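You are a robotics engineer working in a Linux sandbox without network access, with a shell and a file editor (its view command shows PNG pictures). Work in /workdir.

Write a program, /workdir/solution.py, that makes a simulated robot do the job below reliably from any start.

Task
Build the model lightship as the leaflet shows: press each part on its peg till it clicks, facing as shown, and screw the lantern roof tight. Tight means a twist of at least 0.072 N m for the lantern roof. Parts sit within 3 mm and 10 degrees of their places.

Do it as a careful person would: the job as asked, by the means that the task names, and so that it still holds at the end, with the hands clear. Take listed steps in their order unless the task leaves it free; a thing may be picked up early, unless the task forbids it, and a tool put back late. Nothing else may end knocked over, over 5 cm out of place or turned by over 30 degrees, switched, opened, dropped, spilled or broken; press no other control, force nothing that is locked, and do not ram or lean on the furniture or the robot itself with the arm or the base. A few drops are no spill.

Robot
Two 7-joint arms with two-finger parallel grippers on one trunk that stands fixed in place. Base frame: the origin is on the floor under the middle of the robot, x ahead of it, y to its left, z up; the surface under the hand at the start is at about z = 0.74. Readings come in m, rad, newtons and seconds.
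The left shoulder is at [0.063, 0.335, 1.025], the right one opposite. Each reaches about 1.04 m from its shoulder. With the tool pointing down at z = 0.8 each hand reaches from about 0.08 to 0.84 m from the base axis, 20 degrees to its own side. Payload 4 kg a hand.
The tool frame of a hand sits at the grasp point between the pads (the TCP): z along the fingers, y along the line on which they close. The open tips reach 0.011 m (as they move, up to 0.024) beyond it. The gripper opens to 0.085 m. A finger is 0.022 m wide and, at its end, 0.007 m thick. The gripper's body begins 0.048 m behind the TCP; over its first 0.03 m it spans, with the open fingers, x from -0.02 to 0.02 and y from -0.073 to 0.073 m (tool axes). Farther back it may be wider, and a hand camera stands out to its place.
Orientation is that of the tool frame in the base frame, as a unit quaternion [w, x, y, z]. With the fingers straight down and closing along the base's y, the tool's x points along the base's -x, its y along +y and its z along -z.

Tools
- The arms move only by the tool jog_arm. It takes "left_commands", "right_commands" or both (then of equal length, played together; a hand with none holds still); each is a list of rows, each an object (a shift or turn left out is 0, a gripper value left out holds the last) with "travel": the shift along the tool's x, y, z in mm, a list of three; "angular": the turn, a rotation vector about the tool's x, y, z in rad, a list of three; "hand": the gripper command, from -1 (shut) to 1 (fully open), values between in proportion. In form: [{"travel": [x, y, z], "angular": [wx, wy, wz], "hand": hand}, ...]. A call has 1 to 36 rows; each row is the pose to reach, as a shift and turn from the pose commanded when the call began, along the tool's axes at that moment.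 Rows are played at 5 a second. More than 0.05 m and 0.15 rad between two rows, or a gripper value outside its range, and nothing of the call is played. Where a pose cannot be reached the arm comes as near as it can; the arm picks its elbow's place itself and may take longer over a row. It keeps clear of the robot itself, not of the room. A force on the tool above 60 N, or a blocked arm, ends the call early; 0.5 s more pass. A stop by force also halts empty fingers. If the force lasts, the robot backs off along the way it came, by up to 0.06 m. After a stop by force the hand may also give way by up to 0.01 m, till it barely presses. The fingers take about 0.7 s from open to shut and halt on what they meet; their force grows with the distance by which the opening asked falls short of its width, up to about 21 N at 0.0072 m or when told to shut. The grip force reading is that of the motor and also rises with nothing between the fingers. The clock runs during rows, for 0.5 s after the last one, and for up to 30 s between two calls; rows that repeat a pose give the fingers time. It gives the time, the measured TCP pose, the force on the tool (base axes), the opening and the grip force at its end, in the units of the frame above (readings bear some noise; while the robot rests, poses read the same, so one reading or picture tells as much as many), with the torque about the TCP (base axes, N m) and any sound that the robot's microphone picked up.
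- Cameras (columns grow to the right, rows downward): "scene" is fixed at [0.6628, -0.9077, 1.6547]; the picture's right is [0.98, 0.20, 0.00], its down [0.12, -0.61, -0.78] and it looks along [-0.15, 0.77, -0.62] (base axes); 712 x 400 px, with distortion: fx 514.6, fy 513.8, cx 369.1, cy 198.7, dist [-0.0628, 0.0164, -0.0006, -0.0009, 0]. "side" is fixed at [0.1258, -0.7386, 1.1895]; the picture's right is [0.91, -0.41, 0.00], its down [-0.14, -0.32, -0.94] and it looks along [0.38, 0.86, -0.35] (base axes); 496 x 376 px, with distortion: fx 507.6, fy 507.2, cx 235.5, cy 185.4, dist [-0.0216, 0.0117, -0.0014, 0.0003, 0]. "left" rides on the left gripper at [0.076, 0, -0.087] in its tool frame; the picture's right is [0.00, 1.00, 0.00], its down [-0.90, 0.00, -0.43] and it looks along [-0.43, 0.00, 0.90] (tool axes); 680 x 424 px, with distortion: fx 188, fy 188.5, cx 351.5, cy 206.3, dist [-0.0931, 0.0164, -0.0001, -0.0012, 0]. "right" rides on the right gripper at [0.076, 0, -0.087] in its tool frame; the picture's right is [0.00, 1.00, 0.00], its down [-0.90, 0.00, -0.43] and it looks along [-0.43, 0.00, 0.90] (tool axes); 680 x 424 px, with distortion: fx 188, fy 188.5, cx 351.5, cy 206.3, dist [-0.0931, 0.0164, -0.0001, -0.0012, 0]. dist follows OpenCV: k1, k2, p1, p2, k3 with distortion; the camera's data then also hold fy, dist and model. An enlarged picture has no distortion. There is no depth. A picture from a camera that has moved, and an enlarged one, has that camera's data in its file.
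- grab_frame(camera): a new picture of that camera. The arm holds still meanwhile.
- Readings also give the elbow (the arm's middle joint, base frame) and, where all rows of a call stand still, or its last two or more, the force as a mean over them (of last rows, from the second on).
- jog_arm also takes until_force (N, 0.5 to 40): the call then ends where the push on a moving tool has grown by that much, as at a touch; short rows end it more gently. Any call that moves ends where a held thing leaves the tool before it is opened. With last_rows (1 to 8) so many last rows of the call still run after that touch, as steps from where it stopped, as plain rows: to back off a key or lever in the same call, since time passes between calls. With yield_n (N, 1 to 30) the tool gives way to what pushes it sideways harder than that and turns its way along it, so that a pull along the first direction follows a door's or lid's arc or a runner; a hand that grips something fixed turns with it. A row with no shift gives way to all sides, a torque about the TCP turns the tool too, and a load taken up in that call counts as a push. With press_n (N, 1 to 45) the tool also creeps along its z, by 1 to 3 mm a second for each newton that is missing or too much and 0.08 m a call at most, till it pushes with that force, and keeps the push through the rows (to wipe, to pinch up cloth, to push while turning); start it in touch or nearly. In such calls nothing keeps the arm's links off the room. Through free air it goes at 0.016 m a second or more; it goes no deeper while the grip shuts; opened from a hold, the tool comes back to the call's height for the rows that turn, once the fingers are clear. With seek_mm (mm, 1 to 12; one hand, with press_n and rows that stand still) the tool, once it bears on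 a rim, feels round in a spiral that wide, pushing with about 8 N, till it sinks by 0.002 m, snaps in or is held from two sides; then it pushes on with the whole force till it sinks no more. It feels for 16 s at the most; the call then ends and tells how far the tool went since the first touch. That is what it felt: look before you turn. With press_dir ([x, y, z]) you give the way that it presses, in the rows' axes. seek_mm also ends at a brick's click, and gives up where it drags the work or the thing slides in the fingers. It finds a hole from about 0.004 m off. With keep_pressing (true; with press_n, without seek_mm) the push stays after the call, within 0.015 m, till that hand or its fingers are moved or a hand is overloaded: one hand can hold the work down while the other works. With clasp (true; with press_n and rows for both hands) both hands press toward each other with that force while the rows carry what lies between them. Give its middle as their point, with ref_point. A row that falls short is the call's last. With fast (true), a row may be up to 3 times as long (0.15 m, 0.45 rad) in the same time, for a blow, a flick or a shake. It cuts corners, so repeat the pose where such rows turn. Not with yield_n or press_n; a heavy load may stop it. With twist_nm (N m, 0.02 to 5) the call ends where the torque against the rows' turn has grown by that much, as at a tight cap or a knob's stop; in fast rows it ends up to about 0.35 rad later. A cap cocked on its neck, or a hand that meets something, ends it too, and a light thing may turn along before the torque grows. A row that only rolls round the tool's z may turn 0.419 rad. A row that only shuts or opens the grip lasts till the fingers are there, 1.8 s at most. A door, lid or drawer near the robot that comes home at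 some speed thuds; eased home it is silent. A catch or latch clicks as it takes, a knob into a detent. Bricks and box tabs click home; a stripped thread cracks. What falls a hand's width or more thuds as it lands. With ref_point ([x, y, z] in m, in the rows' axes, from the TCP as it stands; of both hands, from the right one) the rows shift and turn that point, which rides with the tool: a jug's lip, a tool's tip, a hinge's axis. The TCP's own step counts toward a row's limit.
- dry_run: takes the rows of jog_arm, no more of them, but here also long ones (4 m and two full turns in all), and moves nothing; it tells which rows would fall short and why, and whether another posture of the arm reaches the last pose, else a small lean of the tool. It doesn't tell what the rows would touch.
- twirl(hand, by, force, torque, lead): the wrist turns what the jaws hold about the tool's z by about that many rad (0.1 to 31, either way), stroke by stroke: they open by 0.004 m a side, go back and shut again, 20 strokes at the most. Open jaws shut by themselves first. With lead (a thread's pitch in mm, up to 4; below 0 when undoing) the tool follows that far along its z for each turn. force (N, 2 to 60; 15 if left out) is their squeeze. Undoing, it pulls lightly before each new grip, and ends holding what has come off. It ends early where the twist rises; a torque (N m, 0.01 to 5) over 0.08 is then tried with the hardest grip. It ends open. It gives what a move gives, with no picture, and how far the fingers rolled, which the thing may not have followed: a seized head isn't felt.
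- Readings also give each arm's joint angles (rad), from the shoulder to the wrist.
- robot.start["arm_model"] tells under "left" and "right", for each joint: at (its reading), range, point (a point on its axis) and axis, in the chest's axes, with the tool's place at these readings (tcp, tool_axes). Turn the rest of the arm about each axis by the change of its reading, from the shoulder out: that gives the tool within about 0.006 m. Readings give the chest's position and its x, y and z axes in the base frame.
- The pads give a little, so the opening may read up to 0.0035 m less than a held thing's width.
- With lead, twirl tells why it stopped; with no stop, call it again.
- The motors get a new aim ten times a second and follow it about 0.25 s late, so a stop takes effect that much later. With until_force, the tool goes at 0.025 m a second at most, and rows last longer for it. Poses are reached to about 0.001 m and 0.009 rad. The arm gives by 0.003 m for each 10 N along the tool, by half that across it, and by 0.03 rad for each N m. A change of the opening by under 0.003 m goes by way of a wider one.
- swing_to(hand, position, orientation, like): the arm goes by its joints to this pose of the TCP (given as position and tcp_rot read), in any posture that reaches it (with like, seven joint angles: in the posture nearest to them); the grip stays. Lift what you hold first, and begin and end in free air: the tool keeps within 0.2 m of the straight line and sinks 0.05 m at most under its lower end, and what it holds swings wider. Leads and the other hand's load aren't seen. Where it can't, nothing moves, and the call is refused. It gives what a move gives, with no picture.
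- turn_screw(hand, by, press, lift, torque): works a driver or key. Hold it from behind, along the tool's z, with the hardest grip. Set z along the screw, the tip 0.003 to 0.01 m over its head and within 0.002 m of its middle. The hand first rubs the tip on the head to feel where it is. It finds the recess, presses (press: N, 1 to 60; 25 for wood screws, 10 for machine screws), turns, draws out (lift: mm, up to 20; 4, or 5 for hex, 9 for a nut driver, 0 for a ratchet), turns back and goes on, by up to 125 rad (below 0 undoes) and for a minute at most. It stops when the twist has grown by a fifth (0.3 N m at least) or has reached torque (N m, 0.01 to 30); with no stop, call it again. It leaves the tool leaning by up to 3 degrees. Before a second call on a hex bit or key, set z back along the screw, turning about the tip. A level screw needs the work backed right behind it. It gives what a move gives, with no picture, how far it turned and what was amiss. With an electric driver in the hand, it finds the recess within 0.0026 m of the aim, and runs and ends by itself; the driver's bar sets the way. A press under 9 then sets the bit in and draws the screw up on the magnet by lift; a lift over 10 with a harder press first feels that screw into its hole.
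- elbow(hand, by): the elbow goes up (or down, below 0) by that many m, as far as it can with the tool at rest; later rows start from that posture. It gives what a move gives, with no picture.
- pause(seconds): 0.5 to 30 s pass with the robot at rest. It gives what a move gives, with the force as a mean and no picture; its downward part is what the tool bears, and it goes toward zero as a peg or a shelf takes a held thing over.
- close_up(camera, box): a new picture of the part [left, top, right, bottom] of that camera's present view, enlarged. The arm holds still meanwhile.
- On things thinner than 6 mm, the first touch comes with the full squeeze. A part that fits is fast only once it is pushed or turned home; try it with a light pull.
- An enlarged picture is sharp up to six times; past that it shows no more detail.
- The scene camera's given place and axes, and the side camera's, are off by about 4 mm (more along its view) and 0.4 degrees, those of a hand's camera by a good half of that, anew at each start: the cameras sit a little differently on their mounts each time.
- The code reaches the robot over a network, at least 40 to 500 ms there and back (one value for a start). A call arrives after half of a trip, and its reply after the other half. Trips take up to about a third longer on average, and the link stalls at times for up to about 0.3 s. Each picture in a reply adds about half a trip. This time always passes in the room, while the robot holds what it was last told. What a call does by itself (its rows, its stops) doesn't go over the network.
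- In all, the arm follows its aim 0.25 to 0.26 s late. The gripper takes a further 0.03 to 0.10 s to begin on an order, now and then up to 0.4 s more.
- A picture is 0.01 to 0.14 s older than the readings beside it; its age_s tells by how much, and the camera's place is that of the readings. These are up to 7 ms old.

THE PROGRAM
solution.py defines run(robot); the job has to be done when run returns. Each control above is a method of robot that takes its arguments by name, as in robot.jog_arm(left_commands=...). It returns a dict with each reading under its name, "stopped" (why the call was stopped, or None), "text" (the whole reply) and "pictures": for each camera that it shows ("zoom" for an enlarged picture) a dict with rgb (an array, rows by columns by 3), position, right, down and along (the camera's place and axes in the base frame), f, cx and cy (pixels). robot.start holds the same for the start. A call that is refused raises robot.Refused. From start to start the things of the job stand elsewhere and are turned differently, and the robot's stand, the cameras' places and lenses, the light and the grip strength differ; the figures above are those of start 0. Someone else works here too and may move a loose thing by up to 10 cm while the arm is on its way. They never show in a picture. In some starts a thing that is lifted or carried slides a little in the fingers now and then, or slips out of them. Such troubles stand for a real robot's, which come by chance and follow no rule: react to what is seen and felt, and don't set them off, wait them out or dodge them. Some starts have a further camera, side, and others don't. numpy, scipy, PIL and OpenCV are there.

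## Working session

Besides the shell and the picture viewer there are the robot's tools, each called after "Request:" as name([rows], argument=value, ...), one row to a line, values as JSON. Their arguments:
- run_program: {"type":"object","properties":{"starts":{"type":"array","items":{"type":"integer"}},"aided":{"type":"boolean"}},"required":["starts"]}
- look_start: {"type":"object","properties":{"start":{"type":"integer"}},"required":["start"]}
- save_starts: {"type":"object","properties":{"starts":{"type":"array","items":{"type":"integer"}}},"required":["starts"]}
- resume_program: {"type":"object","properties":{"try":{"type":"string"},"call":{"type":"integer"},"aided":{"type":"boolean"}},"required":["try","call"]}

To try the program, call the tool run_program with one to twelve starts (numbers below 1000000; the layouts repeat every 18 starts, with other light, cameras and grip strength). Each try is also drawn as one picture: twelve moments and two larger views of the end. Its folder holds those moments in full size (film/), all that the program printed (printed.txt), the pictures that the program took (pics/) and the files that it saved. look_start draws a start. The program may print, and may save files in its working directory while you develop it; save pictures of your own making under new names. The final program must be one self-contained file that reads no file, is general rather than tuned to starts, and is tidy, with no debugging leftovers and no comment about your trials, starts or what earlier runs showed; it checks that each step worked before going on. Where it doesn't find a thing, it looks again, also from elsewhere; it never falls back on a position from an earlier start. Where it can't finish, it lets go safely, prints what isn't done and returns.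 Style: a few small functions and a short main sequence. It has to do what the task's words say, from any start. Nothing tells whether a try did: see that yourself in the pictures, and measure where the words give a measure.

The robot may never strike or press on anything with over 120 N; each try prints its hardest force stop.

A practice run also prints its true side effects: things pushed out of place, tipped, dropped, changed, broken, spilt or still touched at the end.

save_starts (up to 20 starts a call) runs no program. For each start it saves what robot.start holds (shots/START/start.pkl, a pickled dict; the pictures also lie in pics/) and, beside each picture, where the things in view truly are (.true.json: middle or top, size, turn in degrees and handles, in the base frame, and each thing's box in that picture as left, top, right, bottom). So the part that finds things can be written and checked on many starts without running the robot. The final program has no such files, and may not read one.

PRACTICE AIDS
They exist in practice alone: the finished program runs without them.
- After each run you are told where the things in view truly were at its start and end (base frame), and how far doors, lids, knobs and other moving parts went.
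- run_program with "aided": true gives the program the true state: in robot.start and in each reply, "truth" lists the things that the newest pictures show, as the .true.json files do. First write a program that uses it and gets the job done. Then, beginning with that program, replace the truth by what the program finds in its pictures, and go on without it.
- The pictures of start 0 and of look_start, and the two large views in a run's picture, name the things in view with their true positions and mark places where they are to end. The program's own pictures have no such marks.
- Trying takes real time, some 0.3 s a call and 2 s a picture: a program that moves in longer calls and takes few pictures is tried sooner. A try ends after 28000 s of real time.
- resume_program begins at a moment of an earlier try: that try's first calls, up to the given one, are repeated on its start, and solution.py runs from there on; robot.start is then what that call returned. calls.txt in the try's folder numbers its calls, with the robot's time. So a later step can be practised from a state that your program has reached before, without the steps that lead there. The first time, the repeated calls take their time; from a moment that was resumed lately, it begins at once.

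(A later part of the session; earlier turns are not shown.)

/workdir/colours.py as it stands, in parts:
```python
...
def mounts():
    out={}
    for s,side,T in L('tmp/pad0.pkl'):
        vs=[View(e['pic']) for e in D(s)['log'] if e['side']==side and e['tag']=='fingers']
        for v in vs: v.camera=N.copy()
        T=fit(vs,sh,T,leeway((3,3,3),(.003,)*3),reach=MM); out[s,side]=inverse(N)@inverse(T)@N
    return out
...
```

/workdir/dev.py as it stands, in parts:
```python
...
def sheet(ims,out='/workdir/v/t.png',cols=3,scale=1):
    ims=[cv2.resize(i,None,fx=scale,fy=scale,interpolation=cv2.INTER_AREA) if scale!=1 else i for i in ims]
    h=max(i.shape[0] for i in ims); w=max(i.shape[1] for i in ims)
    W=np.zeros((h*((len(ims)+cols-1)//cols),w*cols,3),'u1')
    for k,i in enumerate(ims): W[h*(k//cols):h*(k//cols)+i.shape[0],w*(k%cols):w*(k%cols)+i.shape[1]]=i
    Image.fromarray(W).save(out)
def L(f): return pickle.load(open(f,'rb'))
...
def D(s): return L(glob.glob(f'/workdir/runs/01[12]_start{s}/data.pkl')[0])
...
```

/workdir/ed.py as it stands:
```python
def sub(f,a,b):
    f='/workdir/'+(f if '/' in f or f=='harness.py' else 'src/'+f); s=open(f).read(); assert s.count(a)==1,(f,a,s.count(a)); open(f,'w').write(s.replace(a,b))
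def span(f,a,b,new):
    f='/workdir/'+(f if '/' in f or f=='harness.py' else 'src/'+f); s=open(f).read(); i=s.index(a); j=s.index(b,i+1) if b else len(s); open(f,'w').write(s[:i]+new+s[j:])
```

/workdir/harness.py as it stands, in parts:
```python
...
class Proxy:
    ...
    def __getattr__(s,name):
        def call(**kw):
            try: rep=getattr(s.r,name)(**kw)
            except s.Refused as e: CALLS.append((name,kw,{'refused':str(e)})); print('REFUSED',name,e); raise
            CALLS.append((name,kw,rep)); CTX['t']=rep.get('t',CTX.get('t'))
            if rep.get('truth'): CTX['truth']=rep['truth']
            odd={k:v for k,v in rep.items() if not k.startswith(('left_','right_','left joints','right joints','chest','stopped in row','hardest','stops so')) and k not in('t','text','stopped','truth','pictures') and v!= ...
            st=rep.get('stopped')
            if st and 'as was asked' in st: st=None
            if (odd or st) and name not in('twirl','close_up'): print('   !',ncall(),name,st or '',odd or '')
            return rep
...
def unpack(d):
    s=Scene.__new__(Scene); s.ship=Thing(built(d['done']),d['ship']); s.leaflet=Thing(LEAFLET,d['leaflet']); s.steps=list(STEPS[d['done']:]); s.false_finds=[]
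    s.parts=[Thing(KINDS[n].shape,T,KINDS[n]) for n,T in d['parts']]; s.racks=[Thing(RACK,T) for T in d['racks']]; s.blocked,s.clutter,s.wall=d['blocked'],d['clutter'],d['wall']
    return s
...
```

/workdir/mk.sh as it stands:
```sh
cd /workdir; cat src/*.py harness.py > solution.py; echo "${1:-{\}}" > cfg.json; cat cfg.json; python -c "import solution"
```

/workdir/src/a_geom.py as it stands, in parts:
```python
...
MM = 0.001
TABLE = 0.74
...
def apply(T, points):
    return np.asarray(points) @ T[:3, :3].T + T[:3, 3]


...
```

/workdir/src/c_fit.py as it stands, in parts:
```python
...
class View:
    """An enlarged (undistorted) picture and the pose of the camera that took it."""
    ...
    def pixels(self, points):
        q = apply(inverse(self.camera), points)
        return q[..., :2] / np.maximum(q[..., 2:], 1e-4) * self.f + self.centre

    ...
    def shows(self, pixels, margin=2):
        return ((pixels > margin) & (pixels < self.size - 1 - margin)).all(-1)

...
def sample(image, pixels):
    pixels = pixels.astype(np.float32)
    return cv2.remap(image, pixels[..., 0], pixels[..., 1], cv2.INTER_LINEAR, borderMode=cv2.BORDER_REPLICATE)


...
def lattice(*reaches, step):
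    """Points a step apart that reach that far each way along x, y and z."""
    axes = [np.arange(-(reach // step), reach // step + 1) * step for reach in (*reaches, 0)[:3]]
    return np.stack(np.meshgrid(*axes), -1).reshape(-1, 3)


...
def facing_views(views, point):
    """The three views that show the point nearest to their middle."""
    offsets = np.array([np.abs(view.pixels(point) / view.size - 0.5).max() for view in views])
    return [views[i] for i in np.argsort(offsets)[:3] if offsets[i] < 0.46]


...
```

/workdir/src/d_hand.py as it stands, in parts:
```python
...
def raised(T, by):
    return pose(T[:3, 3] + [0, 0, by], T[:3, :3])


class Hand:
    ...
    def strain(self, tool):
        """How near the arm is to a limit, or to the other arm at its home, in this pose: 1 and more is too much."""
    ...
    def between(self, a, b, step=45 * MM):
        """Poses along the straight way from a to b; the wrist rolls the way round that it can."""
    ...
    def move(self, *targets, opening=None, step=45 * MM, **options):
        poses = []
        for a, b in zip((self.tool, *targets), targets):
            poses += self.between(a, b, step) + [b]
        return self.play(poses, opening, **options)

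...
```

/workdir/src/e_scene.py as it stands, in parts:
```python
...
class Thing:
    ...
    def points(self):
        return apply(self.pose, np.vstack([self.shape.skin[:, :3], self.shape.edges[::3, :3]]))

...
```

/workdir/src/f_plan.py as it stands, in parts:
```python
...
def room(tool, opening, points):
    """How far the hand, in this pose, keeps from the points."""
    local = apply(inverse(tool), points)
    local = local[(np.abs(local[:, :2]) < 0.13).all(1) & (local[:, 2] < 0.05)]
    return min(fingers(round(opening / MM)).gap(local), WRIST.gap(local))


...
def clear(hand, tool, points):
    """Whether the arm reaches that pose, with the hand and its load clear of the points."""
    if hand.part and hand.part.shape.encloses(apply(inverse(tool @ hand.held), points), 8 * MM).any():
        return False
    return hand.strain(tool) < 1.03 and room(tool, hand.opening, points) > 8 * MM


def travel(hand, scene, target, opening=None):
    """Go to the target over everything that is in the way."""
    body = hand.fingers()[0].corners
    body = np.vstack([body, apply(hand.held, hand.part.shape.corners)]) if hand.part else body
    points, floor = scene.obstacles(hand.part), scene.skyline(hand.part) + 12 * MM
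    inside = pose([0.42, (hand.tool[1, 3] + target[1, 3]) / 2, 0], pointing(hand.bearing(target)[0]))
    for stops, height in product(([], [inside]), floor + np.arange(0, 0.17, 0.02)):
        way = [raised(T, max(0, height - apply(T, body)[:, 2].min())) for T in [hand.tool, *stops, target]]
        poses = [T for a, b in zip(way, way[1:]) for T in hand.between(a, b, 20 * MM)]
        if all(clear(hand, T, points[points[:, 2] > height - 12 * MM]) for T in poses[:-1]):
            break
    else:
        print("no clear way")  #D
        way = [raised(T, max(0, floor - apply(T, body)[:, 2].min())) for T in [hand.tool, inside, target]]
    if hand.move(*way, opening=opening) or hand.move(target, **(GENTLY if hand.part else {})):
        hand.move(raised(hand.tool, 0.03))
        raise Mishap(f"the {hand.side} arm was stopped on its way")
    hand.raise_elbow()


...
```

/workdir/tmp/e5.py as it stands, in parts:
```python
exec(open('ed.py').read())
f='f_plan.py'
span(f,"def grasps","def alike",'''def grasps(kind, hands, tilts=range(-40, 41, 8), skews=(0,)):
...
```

```bash
cd /workdir && export OMP_NUM_THREADS=1 OPENBLAS_NUM_THREADS=1 && python - <<'E'
exec(open('ed.py').read())
span('f_plan.py',"    for stops, height in product","    if hand.move(*way",'''    heights = floor + np.r_[0:0.17:0.02, -0.02:TABLE + 0.02 - floor:-0.02]
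    for height, stops in product(heights, ([], [inside])):
        way = [raised(T, max(0, height - apply(T, body)[:, 2].min())) for T in [hand.tool, *stops, target]]
        poses = [T for a, b in zip(way, way[1:]) for T in hand.between(a, b, 20 * MM)]
        if all(clear(hand, T, points[points[:, 2] > height - 12 * MM]) for T in [way[0], *poses[:-1]]):
            break
    else:
        way = [raised(T, max(0, floor - apply(T, body)[:, 2].min())) for T in [hand.tool, inside, target]]
        print("no clear way", [(round(hand.strain(T), 2), round(room(T, hand.opening, points) / MM)) for a, b in zip(way, way[1:]) for T in [a, *hand.between(a, b)]])  #D
''')
E
bash mk.sh '{"halt":2}'; cat > allfake.sh <<'E'
export OMP_NUM_THREADS=1 OPENBLAS_NUM_THREADS=1
cd /workdir; echo "$@" | tr ' ' '\n' | xargs -P2 -I{} sh -c 'python fake.py {} > tmp/fake{}.txt 2>&1'
for n in "$@"; do echo "--- $n"; grep -v "^   [a-z]" tmp/fake$n.txt | grep -B1 -v "^== .* final" | grep -v "^--" | cut -c1-400; done
E
bash allfake.sh 7 6 3 0 1 2 4 5 8 9 10 11 12 13 14 15 16 17 | grep -v "^== 16"
```

```text
{"halt":2}
--- 7
== 0 windlass call 40 t 50.6 real 1 left final cost 1.6 tilt 0.0 w [16.0 30.0] head 55.0 -0.8 at [630.3 377.2]
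no clear way [(np.float64(0.37), -2), (np.float64(0.32), 10), (np.float64(0.32), 21), (np.float64(0.35), 32), (np.float64(0.41), 43), (np.float64(0.44), 45), (np.float64(0.44), 45), (np.float64(0.32), 38), (np.float64(0.31), 34), (np.float64(0.31), 29), (np.float64(0.31), 22), (np.float64(0.31), 14), (np.float64(0.31), 11), (np.float64(0.42), 8)]
== 3 ventilator call 103 t 152.6 real 7 left final cost 0.5 tilt 0.0 w [13.6 27.6] head -62.5 -0.8 at [448.7 183.9]
no clear way [(np.float64(0.37), -2), (np.float64(0.33), 8), (np.float64(0.33), 18), (np.float64(0.34), 26), (np.float64(0.37), 35), (np.float64(0.4), 43), (np.float64(0.4), 43), (np.float64(0.37), 46), (np.float64(0.37), 49), (np.float64(0.38), 49), (np.float64(0.39), 48), (np.float64(0.39), 50), (np.float64(0.4), 55)]
== 5 lifeboat call 145 t 219.0 real 26 left final cost 10.0 tilt 40.0 w [15.6 29.6] head -63.6 89.2 at [348.2 388.1]
no clear way [(np.float64(0.39), 7), (np.float64(0.39), 11), (np.float64(0.38), 14), (np.float64(0.38), 19), (np.float64(0.38), 22), (np.float64(0.37), 25), (np.float64(0.37), 29), (np.float64(0.36), 32), (np.float64(0.36), 40), (np.float64(0.36), 50), (np.float64(0.37), 53), (np.float64(0.37), 53), (np.float64(0.35), 57), (np.float64(0.35), 62), (np.float64(0.36), 68), (np.float64(0.36), 87), (np
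== 7 funnel call 187 t 287.0 real 31 left final cost 0.4 tilt 0.0 w [19.0 33.0] head 0.0 -90.8 at [538.4 313.0]
== 8 wheelhouse call 207 t 316.2 real 41 left RELAY cost 14.5 tilt 16.0 w [26.0 40.0] head -119.2 -30.0 at [646.0 428.4]
== 11 beacon lens call 285 t 446.6 real 51 left final cost 2.8 tilt 0.0 w [15.6 29.6] head -45.0 -30.8 at [450.5 -6.3]
no clear way [(np.float64(0.37), -2), (np.float64(0.33), 6), (np.float64(0.35), 13), (np.float64(0.36), 21), (np.float64(0.38), 27), (np.float64(0.4), 36), (np.float64(0.42), 38), (np.float64(0.42), 38), (np.float64(0.45), 49), (np.float64(0.49), 54), (np.float64(0.54), 91), (np.float64(0.6), 72)]
== 15 mast call 375 t 587.5 real 68 left final cost 4.7 tilt 8.0 w [12.0 26.0] head -45.0 -15.8 at [543.4 -238.3]
no clear way [(np.float64(0.37), -2), (np.float64(0.34), 4), (np.float64(0.35), 9), (np.float64(0.38), 14), (np.float64(0.4), 20), (np.float64(0.42), 25), (np.float64(0.45), 32), (np.float64(0.49), 40), (np.float64(0.53), 47), (np.float64(0.53), 47), (np.float64(0.58), 76), (np.float64(0.63), 89), (np.float64(0.7), 102), (np.float64(0.77), 1000), (np.float64(0.85), 1000), (np.float64(0.93), 1000),
      strain left 1.06 [ 0.54 -0.24  0.95]
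      strain left 1.06 [ 0.54 -0.24  0.95]
calls 421 t 664.8 real 74
--- 6
== 0 windlass call 40 t 50.6 real 14 left RELAY cost 48.6 tilt 40.0 w [26.4 33.4] head 153.1 -125.0 at [905.1 319.6]
== 14 buoy call 361 t 571.5 real 49 right final cost 0.7 tilt 0.0 w [18.0 32.0] head 45.0 32.8 at [462.8 72.7]
no clear way [(np.float64(1.04), 19), (np.float64(0.9), 20), (np.float64(0.77), 46), (np.float64(0.65), 73), (np.float64(0.66), 97), (np.float64(0.7), 1000), (np.float64(0.74), 1000), (np.float64(0.74), 1000), (np.float64(0.77), 1000), (np.float64(0.8), 1000)]
calls 428 t 686.5 real 58
--- 3
== 5 lifeboat call 146 t 217.9 real 19 left final cost 2.7 tilt 8.0 w [15.6 29.6] head -33.1 89.4 at [471.3 410.7]
no clear way [(np.float64(0.31), 8), (np.float64(0.31), 25), (np.float64(0.32), 46), (np.float64(0.33), 90), (np.float64(0.37), 1000), (np.float64(0.37), 1000), (np.float64(0.35), 88), (np.float64(0.36), 77), (np.float64(0.36), 73), (np.float64(0.36), 66), (np.float64(0.37), 64), (np.float64(0.37), 63), (np.float64(0.37), 70), (np.float64(0.38), 80), (np.float64(0.43), 85), (np.float64(0.48), 92),
== 14 buoy call 339 t 520.5 real 45 right final cost 0.2 tilt 0.0 w [18.0 32.0] head -0.0 29.4 at [577.9 -303.7]
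no clear way [(np.float64(1.03), 19), (np.float64(0.86), 24), (np.float64(0.7), 64), (np.float64(0.53), 102), (np.float64(0.5), 1000), (np.float64(0.49), 1000), (np.float64(0.48), 1000), (np.float64(0.47), 1000), (np.float64(0.47), 1000), (np.float64(0.44), 1000), (np.float64(0.41), 1000), (np.float64(0.38), 1000), (np.float64(0.36), 1000), (np.float64(0.35), 1000)]
calls 406 t 636.9 real 54
--- 0
calls 400 t 619.5 real 33
--- 1
== 5 lifeboat call 149 t 227.6 real 8 left final cost 3.0 tilt 8.0 w [15.6 29.6] head 4.2 -90.9 at [302.8 400.8]
no clear way [(np.float64(0.66), 8), (np.float64(0.63), 23), (np.float64(0.58), 37), (np.float64(0.52), 102), (np.float64(0.46), 1000), (np.float64(0.39), 1000), (np.float64(0.39), 1000), (np.float64(0.36), 1000), (np.float64(0.37), 1000), (np.float64(0.38), 1000), (np.float64(0.4), 1000), (np.float64(0.41), 1000), (np.float64(0.42), 1000), (np.float64(0.44), 1000), (np.float64(0.45), 1000)]
== 14 buoy call 339 t 518.5 real 27 right final cost 1.2 tilt 0.0 w [18.0 32.0] head 45.0 29.1 at [276.6 -130.1]
== 15 mast call 360 t 552.4 real 34 right RELAY cost 4.2 tilt 0.0 w [12.0 26.0] head 15.0 45.0 at [444.2 -239.9]
calls 421 t 659.6 real 43
--- 2
== 8 wheelhouse call 202 t 297.5 real 15 left final cost 8.7 tilt 24.0 w [34.0 48.0] head -5.4 -90.0 at [405.6 411.4]
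no clear way [(np.float64(0.31), 4), (np.float64(0.31), 23), (np.float64(0.32), 40), (np.float64(0.33), 87), (np.float64(0.34), 1000), (np.float64(0.36), 1000), (np.float64(0.37), 1000), (np.float64(0.37), 1000), (np.float64(0.4), 81), (np.float64(0.43), 63), (np.float64(0.47), 38), (np.float64(0.51), 26), (np.float64(0.56), 15), (np.float64(0.62), 16), (np.float64(0.68), 22)]
== 14 buoy call 330 t 496.8 real 27 right final cost 0.3 tilt 0.0 w [18.0 32.0] head 45.0 30.0 at [307.8 -50.7]
== 15 mast call 351 t 530.3 real 35 right RELAY cost 4.3 tilt 0.0 w [12.0 26.0] head 15.0 45.0 at [442.7 -239.4]
calls 412 t 637.7 real 44
--- 4
calls 400 t 613.9 real 42
--- 5
== 15 mast call 358 t 544.0 real 30 left final cost 4.7 tilt 8.0 w [12.0 26.0] head -45.0 -12.3 at [544.0 -240.1]
      strain left 1.06 [ 0.54 -0.24  0.95]
      strain left 1.06 [ 0.54 -0.24  0.95]
calls 404 t 620.5 real 35
--- 8
calls 401 t 627.0 real 35
--- 9
   ! 1 swing_to  {'head pan, tilt': [0.073, 0.981]}
   ! 2 swing_to  {'head pan, tilt': [0.073, 0.981]}
   ! 3 jog_arm  {'head pan, tilt': [0.073, 0.981]}
   ! 5 jog_arm  {'head pan, tilt': [0.073, 0.981]}
   ! 7 jog_arm  {'head pan, tilt': [0.073, 0.981]}
   ! 10 jog_arm  {'head pan, tilt': [0.073, 0.981]}
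   ! 13 jog_arm  {'head pan, tilt': [0.073, 0.981]}
   ! 15 jog_arm  {'head pan, tilt': [0.073, 0.981]}
   ! 17 jog_arm  {'head pan, tilt': [0.073, 0.981]}
   ! 19 jog_arm  {'head pan, tilt': [0.073, 0.981]}
   ! 21 jog_arm  {'head pan, tilt': [0.073, 0.981]}
   ! 22 jog_arm  {'head pan, tilt': [0.073, 0.981]}
   ! 24 jog_arm  {'head pan, tilt': [0.073, 0.981]}
   ! 26 jog_arm  {'head pan, tilt': [0.073, 0.981]}
   ! 29 jog_arm  {'head pan, tilt': [0.073, 0.981]}
   ! 32 jog_arm  {'head pan, tilt': [0.073, 0.981]}
   ! 34 jog_arm  {'head pan, tilt': [0.073, 0.981]}
   ! 36 jog_arm  {'head pan, tilt': [0.073, 0.981]}
   ! 38 jog_arm  {'head pan, tilt': [0.073, 0.981]}
   ! 40 jog_arm  {'head pan, tilt': [0.073, 0.981]}
== 0 windlass call 40 t 50.6 real 1 left final cost 5.8 tilt 8.0 w [16.0 23.0] head -34.0 176.0 at [416.0 224.0]
   ! 41 jog_arm  {'head pan, tilt': [0.073, 0.981]}
   ! 42 jog_arm  {'head pan, tilt': [0.073, 0.981]}
   ! 43 pause  {'head pan, tilt': [0.073, 0.981]}
   ! 45 jog_arm  {'head pan, tilt': [0.073, 0.981]}
   ! 46 jog_arm  {'head pan, tilt': [0.073, 0.981]}
   ! 47 pause  {'head pan, tilt': [0.073, 0.981]}
   ! 49 jog_arm  {'head pan, tilt': [0.073, 0.981]}
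   ! 50 jog_arm  {'head pan, tilt': [0.073, 0.981]}
   ! 51 jog_arm  {'head pan, tilt': [0.073, 0.981]}
   ! 52 jog_arm  {'head pan, tilt': [0.073, 0.981]}
   ! 53 pause  {'head pan, tilt': [0.073, 0.981]}
   ! 55 jog_arm  {'head pan, tilt': [0.073, 0.981]}
   ! 56 jog_arm  {'head pan, tilt': [0.073, 0.981]}
   ! 57 jog_arm  {'head pan, tilt': [0.073, 0.981]}
   ! 58 jog_arm  {'head pan, tilt': [0.073, 0.981]}
   ! 59 jog_arm  {'head pan, tilt': [0.073, 0.981]}
   ! 60 pause  {'head pan, tilt': [0.073, 0.981]}
== 1 deckhouse call 61 t 82.8 real 3 left final cost 4.2 tilt 16.0 w [40.0 54.0] head -36.0 86.0 at [484.0 418.0]
   ! 62 jog_arm  {'head pan, tilt': [0.073, 0.981]}
   ! 63 jog_arm  {'head pan, tilt': [0.073, 0.981]}
   ! 64 jog_arm  {'head pan, tilt': [0.073, 0.981]}
   ! 65 pause  {'head pan, tilt': [0.073, 0.981]}
   ! 67 jog_arm  {'head pan, tilt': [0.073, 0.981]}
   ! 68 jog_arm  {'head pan, tilt': [0.073, 0.981]}
   ! 69 pause  {'head pan, tilt': [0.073, 0.981]}
   ! 71 jog_arm  {'head pan, tilt': [0.073, 0.981]}
   ! 72 jog_arm  {'head pan, tilt': [0.073, 0.981]}
   ! 73 jog_arm  {'head pan, tilt': [0.073, 0.981]}
   ! 74 pause  {'head pan, tilt': [0.073, 0.981]}
   ! 76 jog_arm  {'head pan, tilt': [0.073, 0.981]}
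   ! 77 jog_arm  {'head pan, tilt': [0.073, 0.981]}
   ! 78 jog_arm  {'head pan, tilt': [0.073, 0.981]}
   ! 79 jog_arm  {'head pan, tilt': [0.073, 0.981]}
   ! 80 jog_arm  {'head pan, tilt': [0.073, 0.981]}
   ! 81 pause  {'head pan, tilt': [0.073, 0.981]}
== 2 ventilator call 82 t 117.5 real 5 right final cost 0.5 tilt 0.0 w [13.6 27.6] head 83.0 -4.0 at [458.7 -168.0]
   ! 83 jog_arm  {'head pan, tilt': [0.073, 0.981]}
   ! 84 jog_arm  {'head pan, tilt': [0.073, 0.981]}
   ! 85 jog_arm  {'head pan, tilt': [0.073, 0.981]}
   ! 86 jog_arm  {'head pan, tilt': [0.073, 0.981]}
   ! 87 pause  {'head pan, tilt': [0.073, 0.981]}
   ! 89 jog_arm  {'head pan, tilt': [0.073, 0.981]}
   ! 90 jog_arm  {'head pan, tilt': [0.073, 0.981]}
   ! 91 pause  {'head pan, tilt': [0.073, 0.981]}
   ! 93 jog_arm  {'head pan, tilt': [0.073, 0.981]}
   ! 94 jog_arm  {'head pan, tilt': [0.073, 0.981]}
   ! 95 jog_arm  {'head pan, tilt': [0.073, 0.981]}
   ! 96 pause  {'head pan, tilt': [0.073, 0.981]}
   ! 98 jog_arm  {'head pan, tilt': [0.073, 0.981]}
   ! 99 jog_arm  {'head pan, tilt': [0.073, 0.981]}
   ! 100 jog_arm  {'head pan, tilt': [0.073, 0.981]}
   ! 101 jog_arm  {'head pan, tilt': [0.073, 0.981]}
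   ! 102 jog_arm  {'head pan, tilt': [0.073, 0.981]}
   ! 103 pause  {'head pan, tilt': [0.073, 0.981]}
== 3 ventilator call 104 t 153.7 real 6 left final cost 2.1 tilt 0.0 w [13.6 27.6] head 36.0 -4.0 at [336.8 320.2]
   ! 105 jog_arm  {'head pan, tilt': [0.073, 0.981]}
   ! 106 jog_arm  {'head pan, tilt': [0.073, 0.981]}
   ! 107 jog_arm  {'head pan, tilt': [0.073, 0.981]}
   ! 108 jog_arm  {'head pan, tilt': [0.073, 0.981]}
   ! 109 pause  {'head pan, tilt': [0.073, 0.981]}
   ! 111 jog_arm  {'head pan, tilt': [0.073, 0.981]}
   ! 112 jog_arm  {'head pan, tilt': [0.073, 0.981]}
   ! 113 pause  {'head pan, tilt': [0.073, 0.981]}
   ! 115 jog_arm  {'head pan, tilt': [0.073, 0.981]}
   ! 116 jog_arm  {'head pan, tilt': [0.073, 0.981]}
   ! 117 jog_arm  {'head pan, tilt': [0.073, 0.981]}
   ! 118 pause  {'head pan, tilt': [0.073, 0.981]}
   ! 120 jog_arm  {'head pan, tilt': [0.073, 0.981]}
   ! 121 jog_arm  {'head pan, tilt': [0.073, 0.981]}
   ! 122 jog_arm  {'head pan, tilt': [0.073, 0.981]}
   ! 123 jog_arm  {'head pan, tilt': [0.073, 0.981]}
   ! 124 jog_arm  {'head pan, tilt': [0.073, 0.981]}
   ! 125 pause  {'head pan, tilt': [0.073, 0.981]}
== 4 lifeboat call 126 t 188.3 real 7 left final cost 0.5 tilt 0.0 w [15.6 29.6] head 22.0 -94.0 at [514.0 331.0]
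   ! 127 jog_arm  {'head pan, tilt': [0.073, 0.981]}
   ! 128 jog_arm  {'head pan, tilt': [0.073, 0.981]}
   ! 129 pause  {'head pan, tilt': [0.073, 0.981]}
   ! 131 jog_arm  {'head pan, tilt': [0.073, 0.981]}
   ! 132 jog_arm  {'head pan, tilt': [0.073, 0.981]}
   ! 133 pause  {'head pan, tilt': [0.073, 0.981]}
   ! 135 jog_arm  {'head pan, tilt': [0.073, 0.981]}
   ! 136 jog_arm  {'head pan, tilt': [0.073, 0.981]}
   ! 137 jog_arm  {'head pan, tilt': [0.073, 0.981]}
   ! 138 pause  {'head pan, tilt': [0.073, 0.981]}
   ! 140 jog_arm  {'head pan, tilt': [0.073, 0.981]}
   ! 141 jog_arm  {'head pan, tilt': [0.073, 0.981]}
   ! 142 jog_arm  {'head pan, tilt': [0.073, 0.981]}
   ! 143 jog_arm  {'head pan, tilt': [0.073, 0.981]}
   ! 144 jog_arm  {'head pan, tilt': [0.073, 0.981]}
   ! 145 pause  {'head pan, tilt': [0.073, 0.981]}
== 5 lifeboat call 146 t 219.9 real 8 left final cost 0.6 tilt 0.0 w [15.6 29.6] head 15.0 -94.0 at [450.0 158.0]
   ! 147 jog_arm  {'head pan, tilt': [0.073, 0.981]}
   ! 148 jog_arm  {'head pan, tilt': [0.073, 0.981]}
   ! 149 pause  {'head pan, tilt': [0.073, 0.981]}
   ! 151 jog_arm  {'head pan, tilt': [0.073, 0.981]}
   ! 152 jog_arm  {'head pan, tilt': [0.073, 0.981]}
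   ! 153 pause  {'head pan, tilt': [0.073, 0.981]}
   ! 155 jog_arm  {'head pan, tilt': [0.073, 0.981]}
   ! 156 jog_arm  {'head pan, tilt': [0.073, 0.981]}
   ! 157 jog_arm  {'head pan, tilt': [0.073, 0.981]}
   ! 158 pause  {'head pan, tilt': [0.073, 0.981]}
   ! 160 jog_arm  {'head pan, tilt': [0.073, 0.981]}
   ! 161 jog_arm  {'head pan, tilt': [0.073, 0.981]}
   ! 162 jog_arm  {'head pan, tilt': [0.073, 0.981]}
   ! 163 jog_arm  {'head pan, tilt': [0.073, 0.981]}
   ! 164 jog_arm  {'head pan, tilt': [0.073, 0.981]}
   ! 165 pause  {'head pan, tilt': [0.073, 0.981]}
== 6 fog horn call 166 t 252.3 real 10 left final cost 4.4 tilt 8.0 w [18.5 32.5] head -17.0 -4.0 at [460.2 337.4]
   ! 167 jog_arm  {'head pan, tilt': [0.073, 0.981]}
   ! 168 jog_arm  {'head pan, tilt': [0.073, 0.981]}
   ! 169 pause  {'head pan, tilt': [0.073, 0.981]}
   ! 171 jog_arm  {'head pan, tilt': [0.073, 0.981]}
   ! 172 jog_arm  {'head pan, tilt': [0.073, 0.981]}
   ! 173 pause  {'head pan, tilt': [0.073, 0.981]}
   ! 175 jog_arm  {'head pan, tilt': [0.073, 0.981]}
   ! 176 jog_arm  {'head pan, tilt': [0.073, 0.981]}
   ! 177 jog_arm  {'head pan, tilt': [0.073, 0.981]}
   ! 178 pause  {'head pan, tilt': [0.073, 0.981]}
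   ! 180 jog_arm  {'head pan, tilt': [0.073, 0.981]}
   ! 181 jog_arm  {'head pan, tilt': [0.073, 0.981]}
   ! 182 jog_arm  {'head pan, tilt': [0.073, 0.981]}
   ! 183 jog_arm  {'head pan, tilt': [0.073, 0.981]}
   ! 184 jog_arm  {'head pan, tilt': [0.073, 0.981]}
   ! 185 pause  {'head pan, tilt': [0.073, 0.981]}
== 7 funnel call 186 t 281.9 real 11 left final cost 1.1 tilt 0.0 w [19.0 33.0] head -12.0 -94.0 at [346.0 258.0]
   ! 187 jog_arm  {'head pan, tilt': [0.073, 0.981]}
   ! 188 jog_arm  {'head pan, tilt': [0.073, 0.981]}
   ! 189 pause  {'head pan, tilt': [0.073, 0.981]}
   ! 191 jog_arm  {'head pan, tilt': [0.073, 0.981]}
   ! 192 jog_arm  {'head pan, tilt': [0.073, 0.981]}
   ! 193 pause  {'head pan, tilt': [0.073, 0.981]}
   ! 195 jog_arm  {'head pan, tilt': [0.073, 0.981]}
   ! 196 jog_arm  {'head pan, tilt': [0.073, 0.981]}
   ! 197 jog_arm  {'head pan, tilt': [0.073, 0.981]}
   ! 198 pause  {'head pan, tilt': [0.073, 0.981]}
   ! 200 jog_arm  {'head pan, tilt': [0.073, 0.981]}
   ! 201 jog_arm  {'head pan, tilt': [0.073, 0.981]}
   ! 202 jog_arm  {'head pan, tilt': [0.073, 0.981]}
   ! 203 jog_arm  {'head pan, tilt': [0.073, 0.981]}
   ! 204 jog_arm  {'head pan, tilt': [0.073, 0.981]}
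   ! 205 pause  {'head pan, tilt': [0.073, 0.981]}
== 8 wheelhouse call 206 t 311.5 real 13 left final cost 0.6 tilt 0.0 w [34.0 48.0] head 8.0 -94.0 at [429.0 272.0]
   ! 207 jog_arm  {'head pan, tilt': [0.073, 0.981]}
   ! 208 jog_arm  {'head pan, tilt': [0.073, 0.981]}
   ! 209 pause  {'head pan, tilt': [0.073, 0.981]}
   ! 211 jog_arm  {'head pan, tilt': [0.073, 0.981]}
   ! 212 jog_arm  {'head pan, tilt': [0.073, 0.981]}
   ! 213 pause  {'head pan, tilt': [0.073, 0.981]}
   ! 215 jog_arm  {'head pan, tilt': [0.073, 0.981]}
   ! 216 jog_arm  {'head pan, tilt': [0.073, 0.981]}
   ! 217 jog_arm  {'head pan, tilt': [0.073, 0.981]}
   ! 218 pause  {'head pan, tilt': [0.073, 0.981]}
   ! 220 jog_arm  {'head pan, tilt': [0.073, 0.981]}
   ! 221 jog_arm  {'head pan, tilt': [0.073, 0.981]}
   ! 222 jog_arm  {'head pan, tilt': [0.073, 0.981]}
   ! 223 jog_arm  {'head pan, tilt': [0.073, 0.981]}
   ! 224 jog_arm  {'head pan, tilt': [0.073, 0.981]}
   ! 225 pause  {'head pan, tilt': [0.073, 0.981]}
== 9 light tower call 226 t 342.9 real 14 left final cost 0.2 tilt 0.0 w [24.5 38.5] head -45.0 -34.0 at [426.0 7.0]
   ! 227 jog_arm  {'head pan, tilt': [0.073, 0.981]}
   ! 228 jog_arm  {'head pan, tilt': [0.073, 0.981]}
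   ! 229 pause  {'head pan, tilt': [0.073, 0.981]}
   ! 231 jog_arm  {'head pan, tilt': [0.073, 0.981]}
   ! 232 jog_arm  {'head pan, tilt': [0.073, 0.981]}
   ! 233 pause  {'head pan, tilt': [0.073, 0.981]}
   ! 235 jog_arm  {'head pan, tilt': [0.073, 0.981]}
   ! 236 jog_arm  {'head pan, tilt': [0.073, 0.981]}
   ! 237 jog_arm  {'head pan, tilt': [0.073, 0.981]}
   ! 238 pause  {'head pan, tilt': [0.073, 0.981]}
   ! 240 jog_arm  {'head pan, tilt': [0.073, 0.981]}
   ! 241 jog_arm  {'head pan, tilt': [0.073, 0.981]}
   ! 242 jog_arm  {'head pan, tilt': [0.073, 0.981]}
   ! 243 jog_arm  {'head pan, tilt': [0.073, 0.981]}
   ! 244 jog_arm  {'head pan, tilt': [0.073, 0.981]}
   ! 245 pause  {'head pan, tilt': [0.073, 0.981]}
== 10 railed gallery call 246 t 373.5 real 16 left final cost 0.5 tilt 0.0 w [46.0 60.0] head -32.0 -34.0 at [377.0 120.0]
   ! 247 jog_arm  {'head pan, tilt': [0.073, 0.981]}
   ! 248 jog_arm  {'head pan, tilt': [0.073, 0.981]}
   ! 249 pause  {'head pan, tilt': [0.073, 0.981]}
   ! 251 jog_arm  {'head pan, tilt': [0.073, 0.981]}
   ! 252 jog_arm  {'head pan, tilt': [0.073, 0.981]}
   ! 253 pause  {'head pan, tilt': [0.073, 0.981]}
   ! 255 jog_arm  {'head pan, tilt': [0.073, 0.981]}
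   ! 256 jog_arm  {'head pan, tilt': [0.073, 0.981]}
   ! 257 jog_arm  {'head pan, tilt': [0.073, 0.981]}
   ! 258 pause  {'head pan, tilt': [0.073, 0.981]}
   ! 260 jog_arm  {'head pan, tilt': [0.073, 0.981]}
   ! 261 jog_arm  {'head pan, tilt': [0.073, 0.981]}
   ! 262 jog_arm  {'head pan, tilt': [0.073, 0.981]}
   ! 263 jog_arm  {'head pan, tilt': [0.073, 0.981]}
   ! 264 jog_arm  {'head pan, tilt': [0.073, 0.981]}
   ! 265 jog_arm  {'head pan, tilt': [0.073, 0.981]}
   ! 266 pause  {'head pan, tilt': [0.073, 0.981]}
== 11 beacon lens call 267 t 408.6 real 18 right final cost 3.0 tilt 0.0 w [15.6 29.6] head 8.0 26.0 at [422.0 -307.0]
   ! 268 jog_arm  {'head pan, tilt': [0.073, 0.981]}
   ! 269 jog_arm  {'head pan, tilt': [0.073, 0.981]}
   ! 270 jog_arm  {'head pan, tilt': [0.073, 0.981]}
   ! 271 jog_arm  {'head pan, tilt': [0.073, 0.981]}
   ! 272 pause  {'head pan, tilt': [0.073, 0.981]}
   ! 274 jog_arm  {'head pan, tilt': [0.073, 0.981]}
   ! 275 jog_arm  {'head pan, tilt': [0.073, 0.981]}
   ! 276 pause  {'head pan, tilt': [0.073, 0.981]}
   ! 278 jog_arm  {'head pan, tilt': [0.073, 0.981]}
   ! 279 jog_arm  {'head pan, tilt': [0.073, 0.981]}
   ! 280 jog_arm  {'head pan, tilt': [0.073, 0.981]}
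   ! 281 pause  {'head pan, tilt': [0.073, 0.981]}
   ! 283 jog_arm  {'head pan, tilt': [0.073, 0.981]}
   ! 284 jog_arm  {'head pan, tilt': [0.073, 0.981]}
   ! 285 jog_arm  {'head pan, tilt': [0.073, 0.981]}
   ! 286 jog_arm  {'head pan, tilt': [0.073, 0.981]}
   ! 287 jog_arm  {'head pan, tilt': [0.073, 0.981]}
   ! 288 jog_arm  {'head pan, tilt': [0.073, 0.981]}
   ! 289 pause  {'head pan, tilt': [0.073, 0.981]}
== 12 lantern sleeve call 290 t 446.5 real 20 left final cost 0.5 tilt 0.0 w [25.0 39.0] head -38.0 -34.0 at [468.0 62.0]
   ! 291 jog_arm  {'head pan, tilt': [0.073, 0.981]}
   ! 292 jog_arm  {'head pan, tilt': [0.073, 0.981]}
   ! 293 jog_arm  {'head pan, tilt': [0.073, 0.981]}
   ! 294 jog_arm  {'head pan, tilt': [0.073, 0.981]}
   ! 295 pause  {'head pan, tilt': [0.073, 0.981]}
   ! 297 jog_arm  {'head pan, tilt': [0.073, 0.981]}
   ! 298 jog_arm  {'head pan, tilt': [0.073, 0.981]}
   ! 299 pause  {'head pan, tilt': [0.073, 0.981]}
   ! 301 jog_arm  {'head pan, tilt': [0.073, 0.981]}
   ! 302 jog_arm  {'head pan, tilt': [0.073, 0.981]}
   ! 303 jog_arm  {'head pan, tilt': [0.073, 0.981]}
   ! 304 pause  {'head pan, tilt': [0.073, 0.981]}
   ! 306 jog_arm  {'head pan, tilt': [0.073, 0.981]}
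   ! 307 jog_arm  {'head pan, tilt': [0.073, 0.981]}
   ! 308 jog_arm  {'head pan, tilt': [0.073, 0.981]}
   ! 309 jog_arm  {'head pan, tilt': [0.073, 0.981]}
   ! 310 jog_arm  {'head pan, tilt': [0.073, 0.981]}
   ! 311 jog_arm  {'head pan, tilt': [0.073, 0.981]}
   ! 312 pause  {'head pan, tilt': [0.073, 0.981]}
== 13 lantern roof call 313 t 484.8 real 22 right final cost 0.3 tilt 0.0 w [29.6 43.6] head 46.0 26.0 at [463.0 -59.0]
   ! 314 jog_arm  {'head pan, tilt': [0.073, 0.981]}
   ! 315 jog_arm  {'head pan, tilt': [0.073, 0.981]}
   ! 316 jog_arm  {'head pan, tilt': [0.073, 0.981]}
   ! 317 jog_arm  {'head pan, tilt': [0.073, 0.981]}
   ! 318 pause  {'head pan, tilt': [0.073, 0.981]}
   ! 320 jog_arm  {'head pan, tilt': [0.073, 0.981]}
   ! 321 jog_arm  {'head pan, tilt': [0.073, 0.981]}
   ! 322 pause  {'head pan, tilt': [0.073, 0.981]}
   ! 324 jog_arm  {'head pan, tilt': [0.073, 0.981]}
   ! 325 jog_arm  {'head pan, tilt': [0.073, 0.981]}
   ! 326 jog_arm  {'head pan, tilt': [0.073, 0.981]}
   ! 327 pause  {'head pan, tilt': [0.073, 0.981]}
   ! 329 jog_arm  {'head pan, tilt': [0.073, 0.981]}
   ! 330 jog_arm  {'head pan, tilt': [0.073, 0.981]}
   ! 331 jog_arm  {'head pan, tilt': [0.073, 0.981]}
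   ! 332 jog_arm  {'head pan, tilt': [0.073, 0.981]}
   ! 333 jog_arm  {'head pan, tilt': [0.073, 0.981]}
   ! 335 jog_arm  {'head pan, tilt': [0.073, 0.981]}
   ! 336 jog_arm  {'head pan, tilt': [0.073, 0.981]}
   ! 337 pause  {'head pan, tilt': [0.073, 0.981]}
== 14 buoy call 338 t 518.8 real 24 right final cost 0.1 tilt 0.0 w [18.0 32.0] head 15.0 11.0 at [463.0 -213.0]
   ! 339 jog_arm  {'head pan, tilt': [0.073, 0.981]}
   ! 340 jog_arm  {'head pan, tilt': [0.073, 0.981]}
   ! 341 pause  {'head pan, tilt': [0.073, 0.981]}
   ! 343 jog_arm  {'head pan, tilt': [0.073, 0.981]}
   ! 344 jog_arm  {'head pan, tilt': [0.073, 0.981]}
   ! 345 pause  {'head pan, tilt': [0.073, 0.981]}
   ! 347 jog_arm  {'head pan, tilt': [0.073, 0.981]}
   ! 348 jog_arm  {'head pan, tilt': [0.073, 0.981]}
   ! 349 jog_arm  {'head pan, tilt': [0.073, 0.981]}
   ! 350 jog_arm  {'head pan, tilt': [0.073, 0.981]}
   ! 351 pause  {'head pan, tilt': [0.073, 0.981]}
   ! 353 jog_arm  {'head pan, tilt': [0.073, 0.981]}
   ! 354 jog_arm  {'head pan, tilt': [0.073, 0.981]}
   ! 355 jog_arm  {'head pan, tilt': [0.073, 0.981]}
   ! 356 jog_arm  {'head pan, tilt': [0.073, 0.981]}
   ! 357 jog_arm  {'head pan, tilt': [0.073, 0.981]}
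   ! 358 pause  {'head pan, tilt': [0.073, 0.981]}
== 15 mast call 359 t 552.1 real 27 right final cost 4.1 tilt 16.0 w [12.0 26.0] head 15.0 41.0 at [607.5 -240.4]
   ! 360 jog_arm  {'head pan, tilt': [0.073, 0.981]}
   ! 361 jog_arm  {'head pan, tilt': [0.073, 0.981]}
   ! 362 pause  {'head pan, tilt': [0.073, 0.981]}
   ! 364 jog_arm  {'head pan, tilt': [0.073, 0.981]}
   ! 365 jog_arm  {'head pan, tilt': [0.073, 0.981]}
   ! 366 pause  {'head pan, tilt': [0.073, 0.981]}
   ! 368 jog_arm  {'head pan, tilt': [0.073, 0.981]}
   ! 369 jog_arm  {'head pan, tilt': [0.073, 0.981]}
   ! 370 jog_arm  {'head pan, tilt': [0.073, 0.981]}
   ! 371 pause  {'head pan, tilt': [0.073, 0.981]}
   ! 373 jog_arm  {'head pan, tilt': [0.073, 0.981]}
   ! 374 jog_arm  {'head pan, tilt': [0.073, 0.981]}
   ! 375 jog_arm  {'head pan, tilt': [0.073, 0.981]}
   ! 376 jog_arm  {'head pan, tilt': [0.073, 0.981]}
   ! 377 jog_arm  {'head pan, tilt': [0.073, 0.981]}
   ! 378 pause  {'head pan, tilt': [0.073, 0.981]}
   ! 380 jog_arm  {'head pan, tilt': [0.073, 0.981]}
   ! 381 jog_arm  {'head pan, tilt': [0.073, 0.981]}
   ! 382 pause  {'head pan, tilt': [0.073, 0.981]}
   ! 384 jog_arm  {'head pan, tilt': [0.073, 0.981]}
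   ! 385 jog_arm  {'head pan, tilt': [0.073, 0.981]}
   ! 386 pause  {'head pan, tilt': [0.073, 0.981]}
   ! 388 jog_arm  {'head pan, tilt': [0.073, 0.981]}
   ! 389 jog_arm  {'head pan, tilt': [0.073, 0.981]}
   ! 390 jog_arm  {'head pan, tilt': [0.073, 0.981]}
   ! 391 pause  {'head pan, tilt': [0.073, 0.981]}
   ! 393 jog_arm  {'head pan, tilt': [0.073, 0.981]}
   ! 394 jog_arm  {'head pan, tilt': [0.073, 0.981]}
   ! 395 jog_arm  {'head pan, tilt': [0.073, 0.981]}
   ! 396 jog_arm  {'head pan, tilt': [0.073, 0.981]}
   ! 397 jog_arm  {'head pan, tilt': [0.073, 0.981]}
   ! 398 pause  {'head pan, tilt': [0.073, 0.981]}
   ! 400 jog_arm  {'head pan, tilt': [0.073, 0.981]}
   ! 401 jog_arm  {'head pan, tilt': [0.073, 0.981]}
calls 401 t 622.8 real 30
--- 10
== 0 windlass call 40 t 50.6 real 1 left final cost 1.1 tilt 0.0 w [16.0 30.0] head 3.3 0.2 at [411.3 450.3]
no clear way [(np.float64(0.37), 7), (np.float64(0.4), 34), (np.float64(0.42), 1000), (np.float64(0.42), 1000), (np.float64(0.4), 1000), (np.float64(0.37), 1000), (np.float64(0.39), 98), (np.float64(0.39), 98), (np.float64(0.42), 70), (np.float64(0.46), 52), (np.float64(0.5), 70), (np.float64(0.54), 86), (np.float64(0.6), 92), (np.float64(0.66), 1000)]
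== 3 ventilator call 100 t 143.1 real 7 left final cost 8.5 tilt 16.0 w [13.6 27.6] head 35.1 0.2 at [240.1 410.5]
no clear way [(np.float64(0.7), 6), (np.float64(0.69), 26), (np.float64(0.68), 53), (np.float64(0.65), 131), (np.float64(0.61), 1000), (np.float64(0.57), 1000), (np.float64(0.51), 1000), (np.float64(0.45), 1000), (np.float64(0.39), 1000), (np.float64(0.38), 1000), (np.float64(0.38), 1000), (np.float64(0.41), 1000), (np.float64(0.44), 1000), (np.float64(0.47), 1000), (np.float64(0.51), 1000), (np.f
calls 402 t 617.3 real 42
--- 11
== 14 buoy call 337 t 512.7 real 28 right final cost 1.1 tilt 0.0 w [18.0 32.0] head 60.0 28.0 at [350.2 75.6]
== 15 mast call 358 t 546.4 real 34 right RELAY cost 4.2 tilt 0.0 w [12.0 26.0] head 15.0 45.0 at [442.6 -239.9]
calls 419 t 653.6 real 42
--- 12
calls 399 t 618.4 real 58
--- 13
calls 400 t 616.3 real 43
--- 14
calls 400 t 624.9 real 47
--- 15
== 2 ventilator call 81 t 116.2 real 6 right final cost 0.6 tilt 0.0 w [13.6 27.6] head 67.0 -1.0 at [451.7 2.1]
no clear way [(np.float64(0.37), 10), (np.float64(0.33), 15), (np.float64(0.35), -9), (np.float64(0.36), -19), (np.float64(0.38), -35), (np.float64(0.39), -29), (np.float64(0.41), -18), (np.float64(0.43), 3), (np.float64(0.43), 3), (np.float64(0.46), 23), (np.float64(0.5), 39), (np.float64(0.54), 53), (np.float64(0.59), 91), (np.float64(0.65), 1000)]
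== 3 ventilator call 103 t 152.6 real 8 left final cost 1.5 tilt 0.0 w [13.6 27.6] head -88.0 -1.0 at [459.3 44.0]
no clear way [(np.float64(0.71), 1000), (np.float64(0.6), 1000), (np.float64(0.57), 1000), (np.float64(0.54), 91), (np.float64(0.51), 64), (np.float64(0.48), 37), (np.float64(0.45), 13), (np.float64(0.45), 13), (np.float64(0.42), -7), (np.float64(0.4), -18), (np.float64(0.38), -44), (np.float64(0.36), -17), (np.float64(0.35), -6), (np.float64(0.33), 15), (np.float64(0.37), 10)]
== 14 buoy call 334 t 511.6 real 30 right final cost 0.3 tilt 0.0 w [18.0 32.0] head 45.0 29.0 at [380.8 2.3]
no clear way [(np.float64(0.37), 10), (np.float64(0.33), 12), (np.float64(0.35), -9), (np.float64(0.37), -21), (np.float64(0.39), -38), (np.float64(0.41), -13), (np.float64(0.43), 8), (np.float64(0.43), 8), (np.float64(0.47), 29), (np.float64(0.5), 63), (np.float64(0.55), 1000), (np.float64(0.61), 1000), (np.float64(0.68), 1000)]
== 15 mast call 357 t 550.5 real 38 left final cost 3.4 tilt 0.0 w [12.0 26.0] head 90.0 -1.0 at [493.7 -189.3]
no clear way [(np.float64(0.54), 87), (np.float64(0.51), 105), (np.float64(0.48), 43), (np.float64(0.46), 25), (np.float64(0.43), 4), (np.float64(0.41), -19), (np.float64(0.41), -19), (np.float64(0.39), -35), (np.float64(0.37), -23), (np.float64(0.35), -9), (np.float64(0.33), 14), (np.float64(0.37), 10)]
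no clear way [(np.float64(0.37), 10), (np.float64(0.33), 19), (np.float64(0.34), 2), (np.float64(0.35), -14), (np.float64(0.37), -21), (np.float64(0.37), -21), (np.float64(0.37), -30), (np.float64(0.38), -39), (np.float64(0.38), -42), (np.float64(0.38), -32), (np.float64(0.39), -23), (np.float64(0.39), -14), (np.float64(0.4), -14), (np.float64(0.4), -10), (np.float64(0.42), -2), (np.float64(0.47),
no clear way [(np.float64(0.63), 41), (np.float64(0.56), 66), (np.float64(0.54), 97), (np.float64(0.51), 1000), (np.float64(0.48), 76), (np.float64(0.46), 23), (np.float64(0.43), 0), (np.float64(0.43), 0), (np.float64(0.41), -17), (np.float64(0.39), -37), (np.float64(0.37), -22), (np.float64(0.35), -7), (np.float64(0.33), 12), (np.float64(0.37), 10)]
calls 404 t 634.9 real 47
--- 16
calls 404 t 627.3 real 31
--- 17
calls 407 t 632.4 real 29
```

```bash
cd /workdir && export OMP_NUM_THREADS=1 OPENBLAS_NUM_THREADS=1 && sed -i "s/'stopped in row','hardest'/'stopped in row','head pan','hardest'/" harness.py && cat > tmp/b4.py <<'E'
exec(open('dev.py').read())
M=L('tmp/mounts.pkl'); ims=[]
for s in (7,15,2,10):
    vs=[View(e['pic'],M[s,e['side']]) for e in D(s)['log'] if e['tag']=='survey']; sc=unpack(L(f'tmp/found{s}.pkl'))
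    S=.002; X,Y=np.meshgrid(np.arange(.18,1.02,S),np.arange(-.46,.66,S)); P=np.stack([X,Y,0*X+TABLE],-1); im=np.zeros(X.shape+(3,),'u1'); best=np.full(X.shape,9.)
    for v in vs:
        px=v.pixels(P); d=np.linalg.norm((P-v.eye)[...,:2],axis=-1)+9*~v.shows(px); k=d<best; im[k]=sample(v.rgb,px)[k]; best=np.minimum(best,d)
    for p in sc.clutter[np.argsort(sc.clutter[:,2])]:
        im[int(np.clip((p[1]+.46)/S,0,len(X)-1)),int(np.clip((p[0]-.18)/S,0,X.shape[1]-1))]=(255,0,0) if p[2]>.9 else (255,255,0)
    ims.append(im[::-1].copy())
sheet(ims,cols=4)
E
python tmp/b4.py
```

```text
(no output)
```

View /workdir/v/t.png

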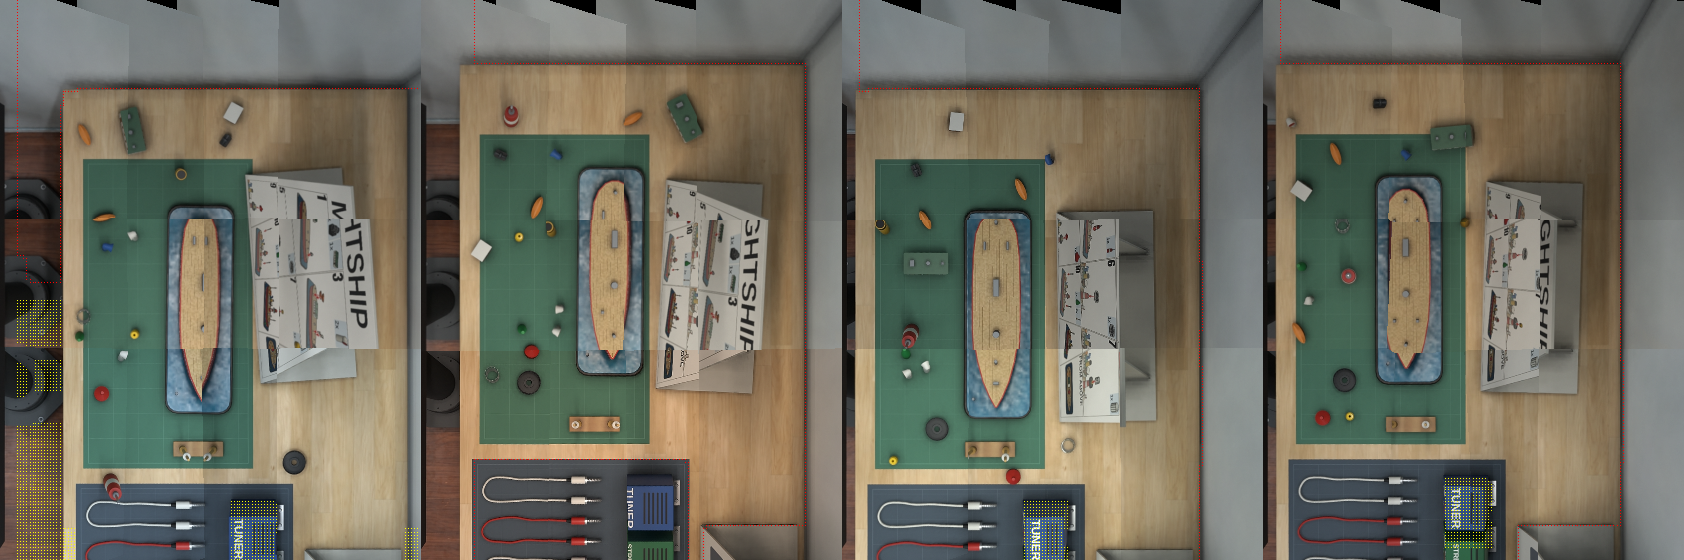

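```bash
cd /workdir && export OMP_NUM_THREADS=1 OPENBLAS_NUM_THREADS=1 && cat > tmp/b5.py <<'E'
exec(open('dev.py').read())
M=L('tmp/mounts.pkl'); P=L('tmp/poses.pkl')
for s in range(18):
    vs=[View(e['pic'],M[s,e['side']]) for e in D(s)['log'] if e['tag']=='survey']; x=P[s][0][1][0,3]; o=f'{s}'
    for c,r in(((x-.12,-.42),(.08,.03)),((x-.18,.1),(.03,.1)),((x-.1,.43),(.1,.02))):
        pts=lattice(*r,step=.004)+[*c,TABLE]; v=facing_views(vs,pts.mean(0))[0]; o+=' '+str(np.median(sample(v.chroma,v.pixels(pts)[:,None])[:,0],0).round(2))
    print(o)
E
python tmp/b5.py
```

```text
0 [-0.1  -0.12  4.38] [-0.34  0.01  4.64] [0.16 0.34 4.87]
1 [-0.07 -0.1   4.55] [-0.38 -0.03  4.53] [0.1  0.29 4.98]
2 [-0.13 -0.15  4.58] [-0.36 -0.03  4.42] [0.12 0.29 4.86]
3 [-0.1  -0.14  4.54] [-0.35 -0.02  4.63] [0.13 0.29 5.1 ]
4 [-0.11 -0.17  4.42] [-0.37 -0.03  4.46] [0.11 0.28 4.83]
5 [-0.14 -0.16  4.39] [-0.32  0.03  4.47] [0.15 0.35 4.88]
6 [-0.11 -0.14  4.6 ] [-0.33 -0.01  4.52] [0.14 0.29 4.97]
7 [-0.16 -0.22  4.55] [-0.36 -0.03  4.55] [0.12 0.29 4.78]
8 [-0.12 -0.15  4.41] [-0.32  0.02  4.47] [0.15 0.33 4.93]
9 [-0.1  -0.13  4.46] [-0.34  0.    4.42] [0.14 0.31 4.81]
10 [-0.12 -0.17  4.42] [-0.34  0.    4.46] [0.14 0.32 4.8 ]
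11 [-0.1  -0.14  4.36] [-0.38 -0.05  4.57] [0.1  0.27 5.09]
12 [-0.13 -0.16  4.55] [-0.35 -0.01  4.4 ] [0.13 0.3  4.9 ]
13 [-0.1  -0.12  4.49] [-0.35  0.01  4.51] [0.14 0.32 4.86]
14 [-0.14 -0.17  4.4 ] [-0.38 -0.04  4.46] [-0.34 -0.03  4.31]
15 [-0.03 -0.05  4.43] [-0.34  0.01  4.59] [0.16 0.34 4.96]
16 [-0.1  -0.16  4.41] [-0.36 -0.03  4.4 ] [0.13 0.29 4.76]
17 [-0.09 -0.14  4.37] [-0.34 -0.01  4.59] [0.14 0.32 4.98]
```

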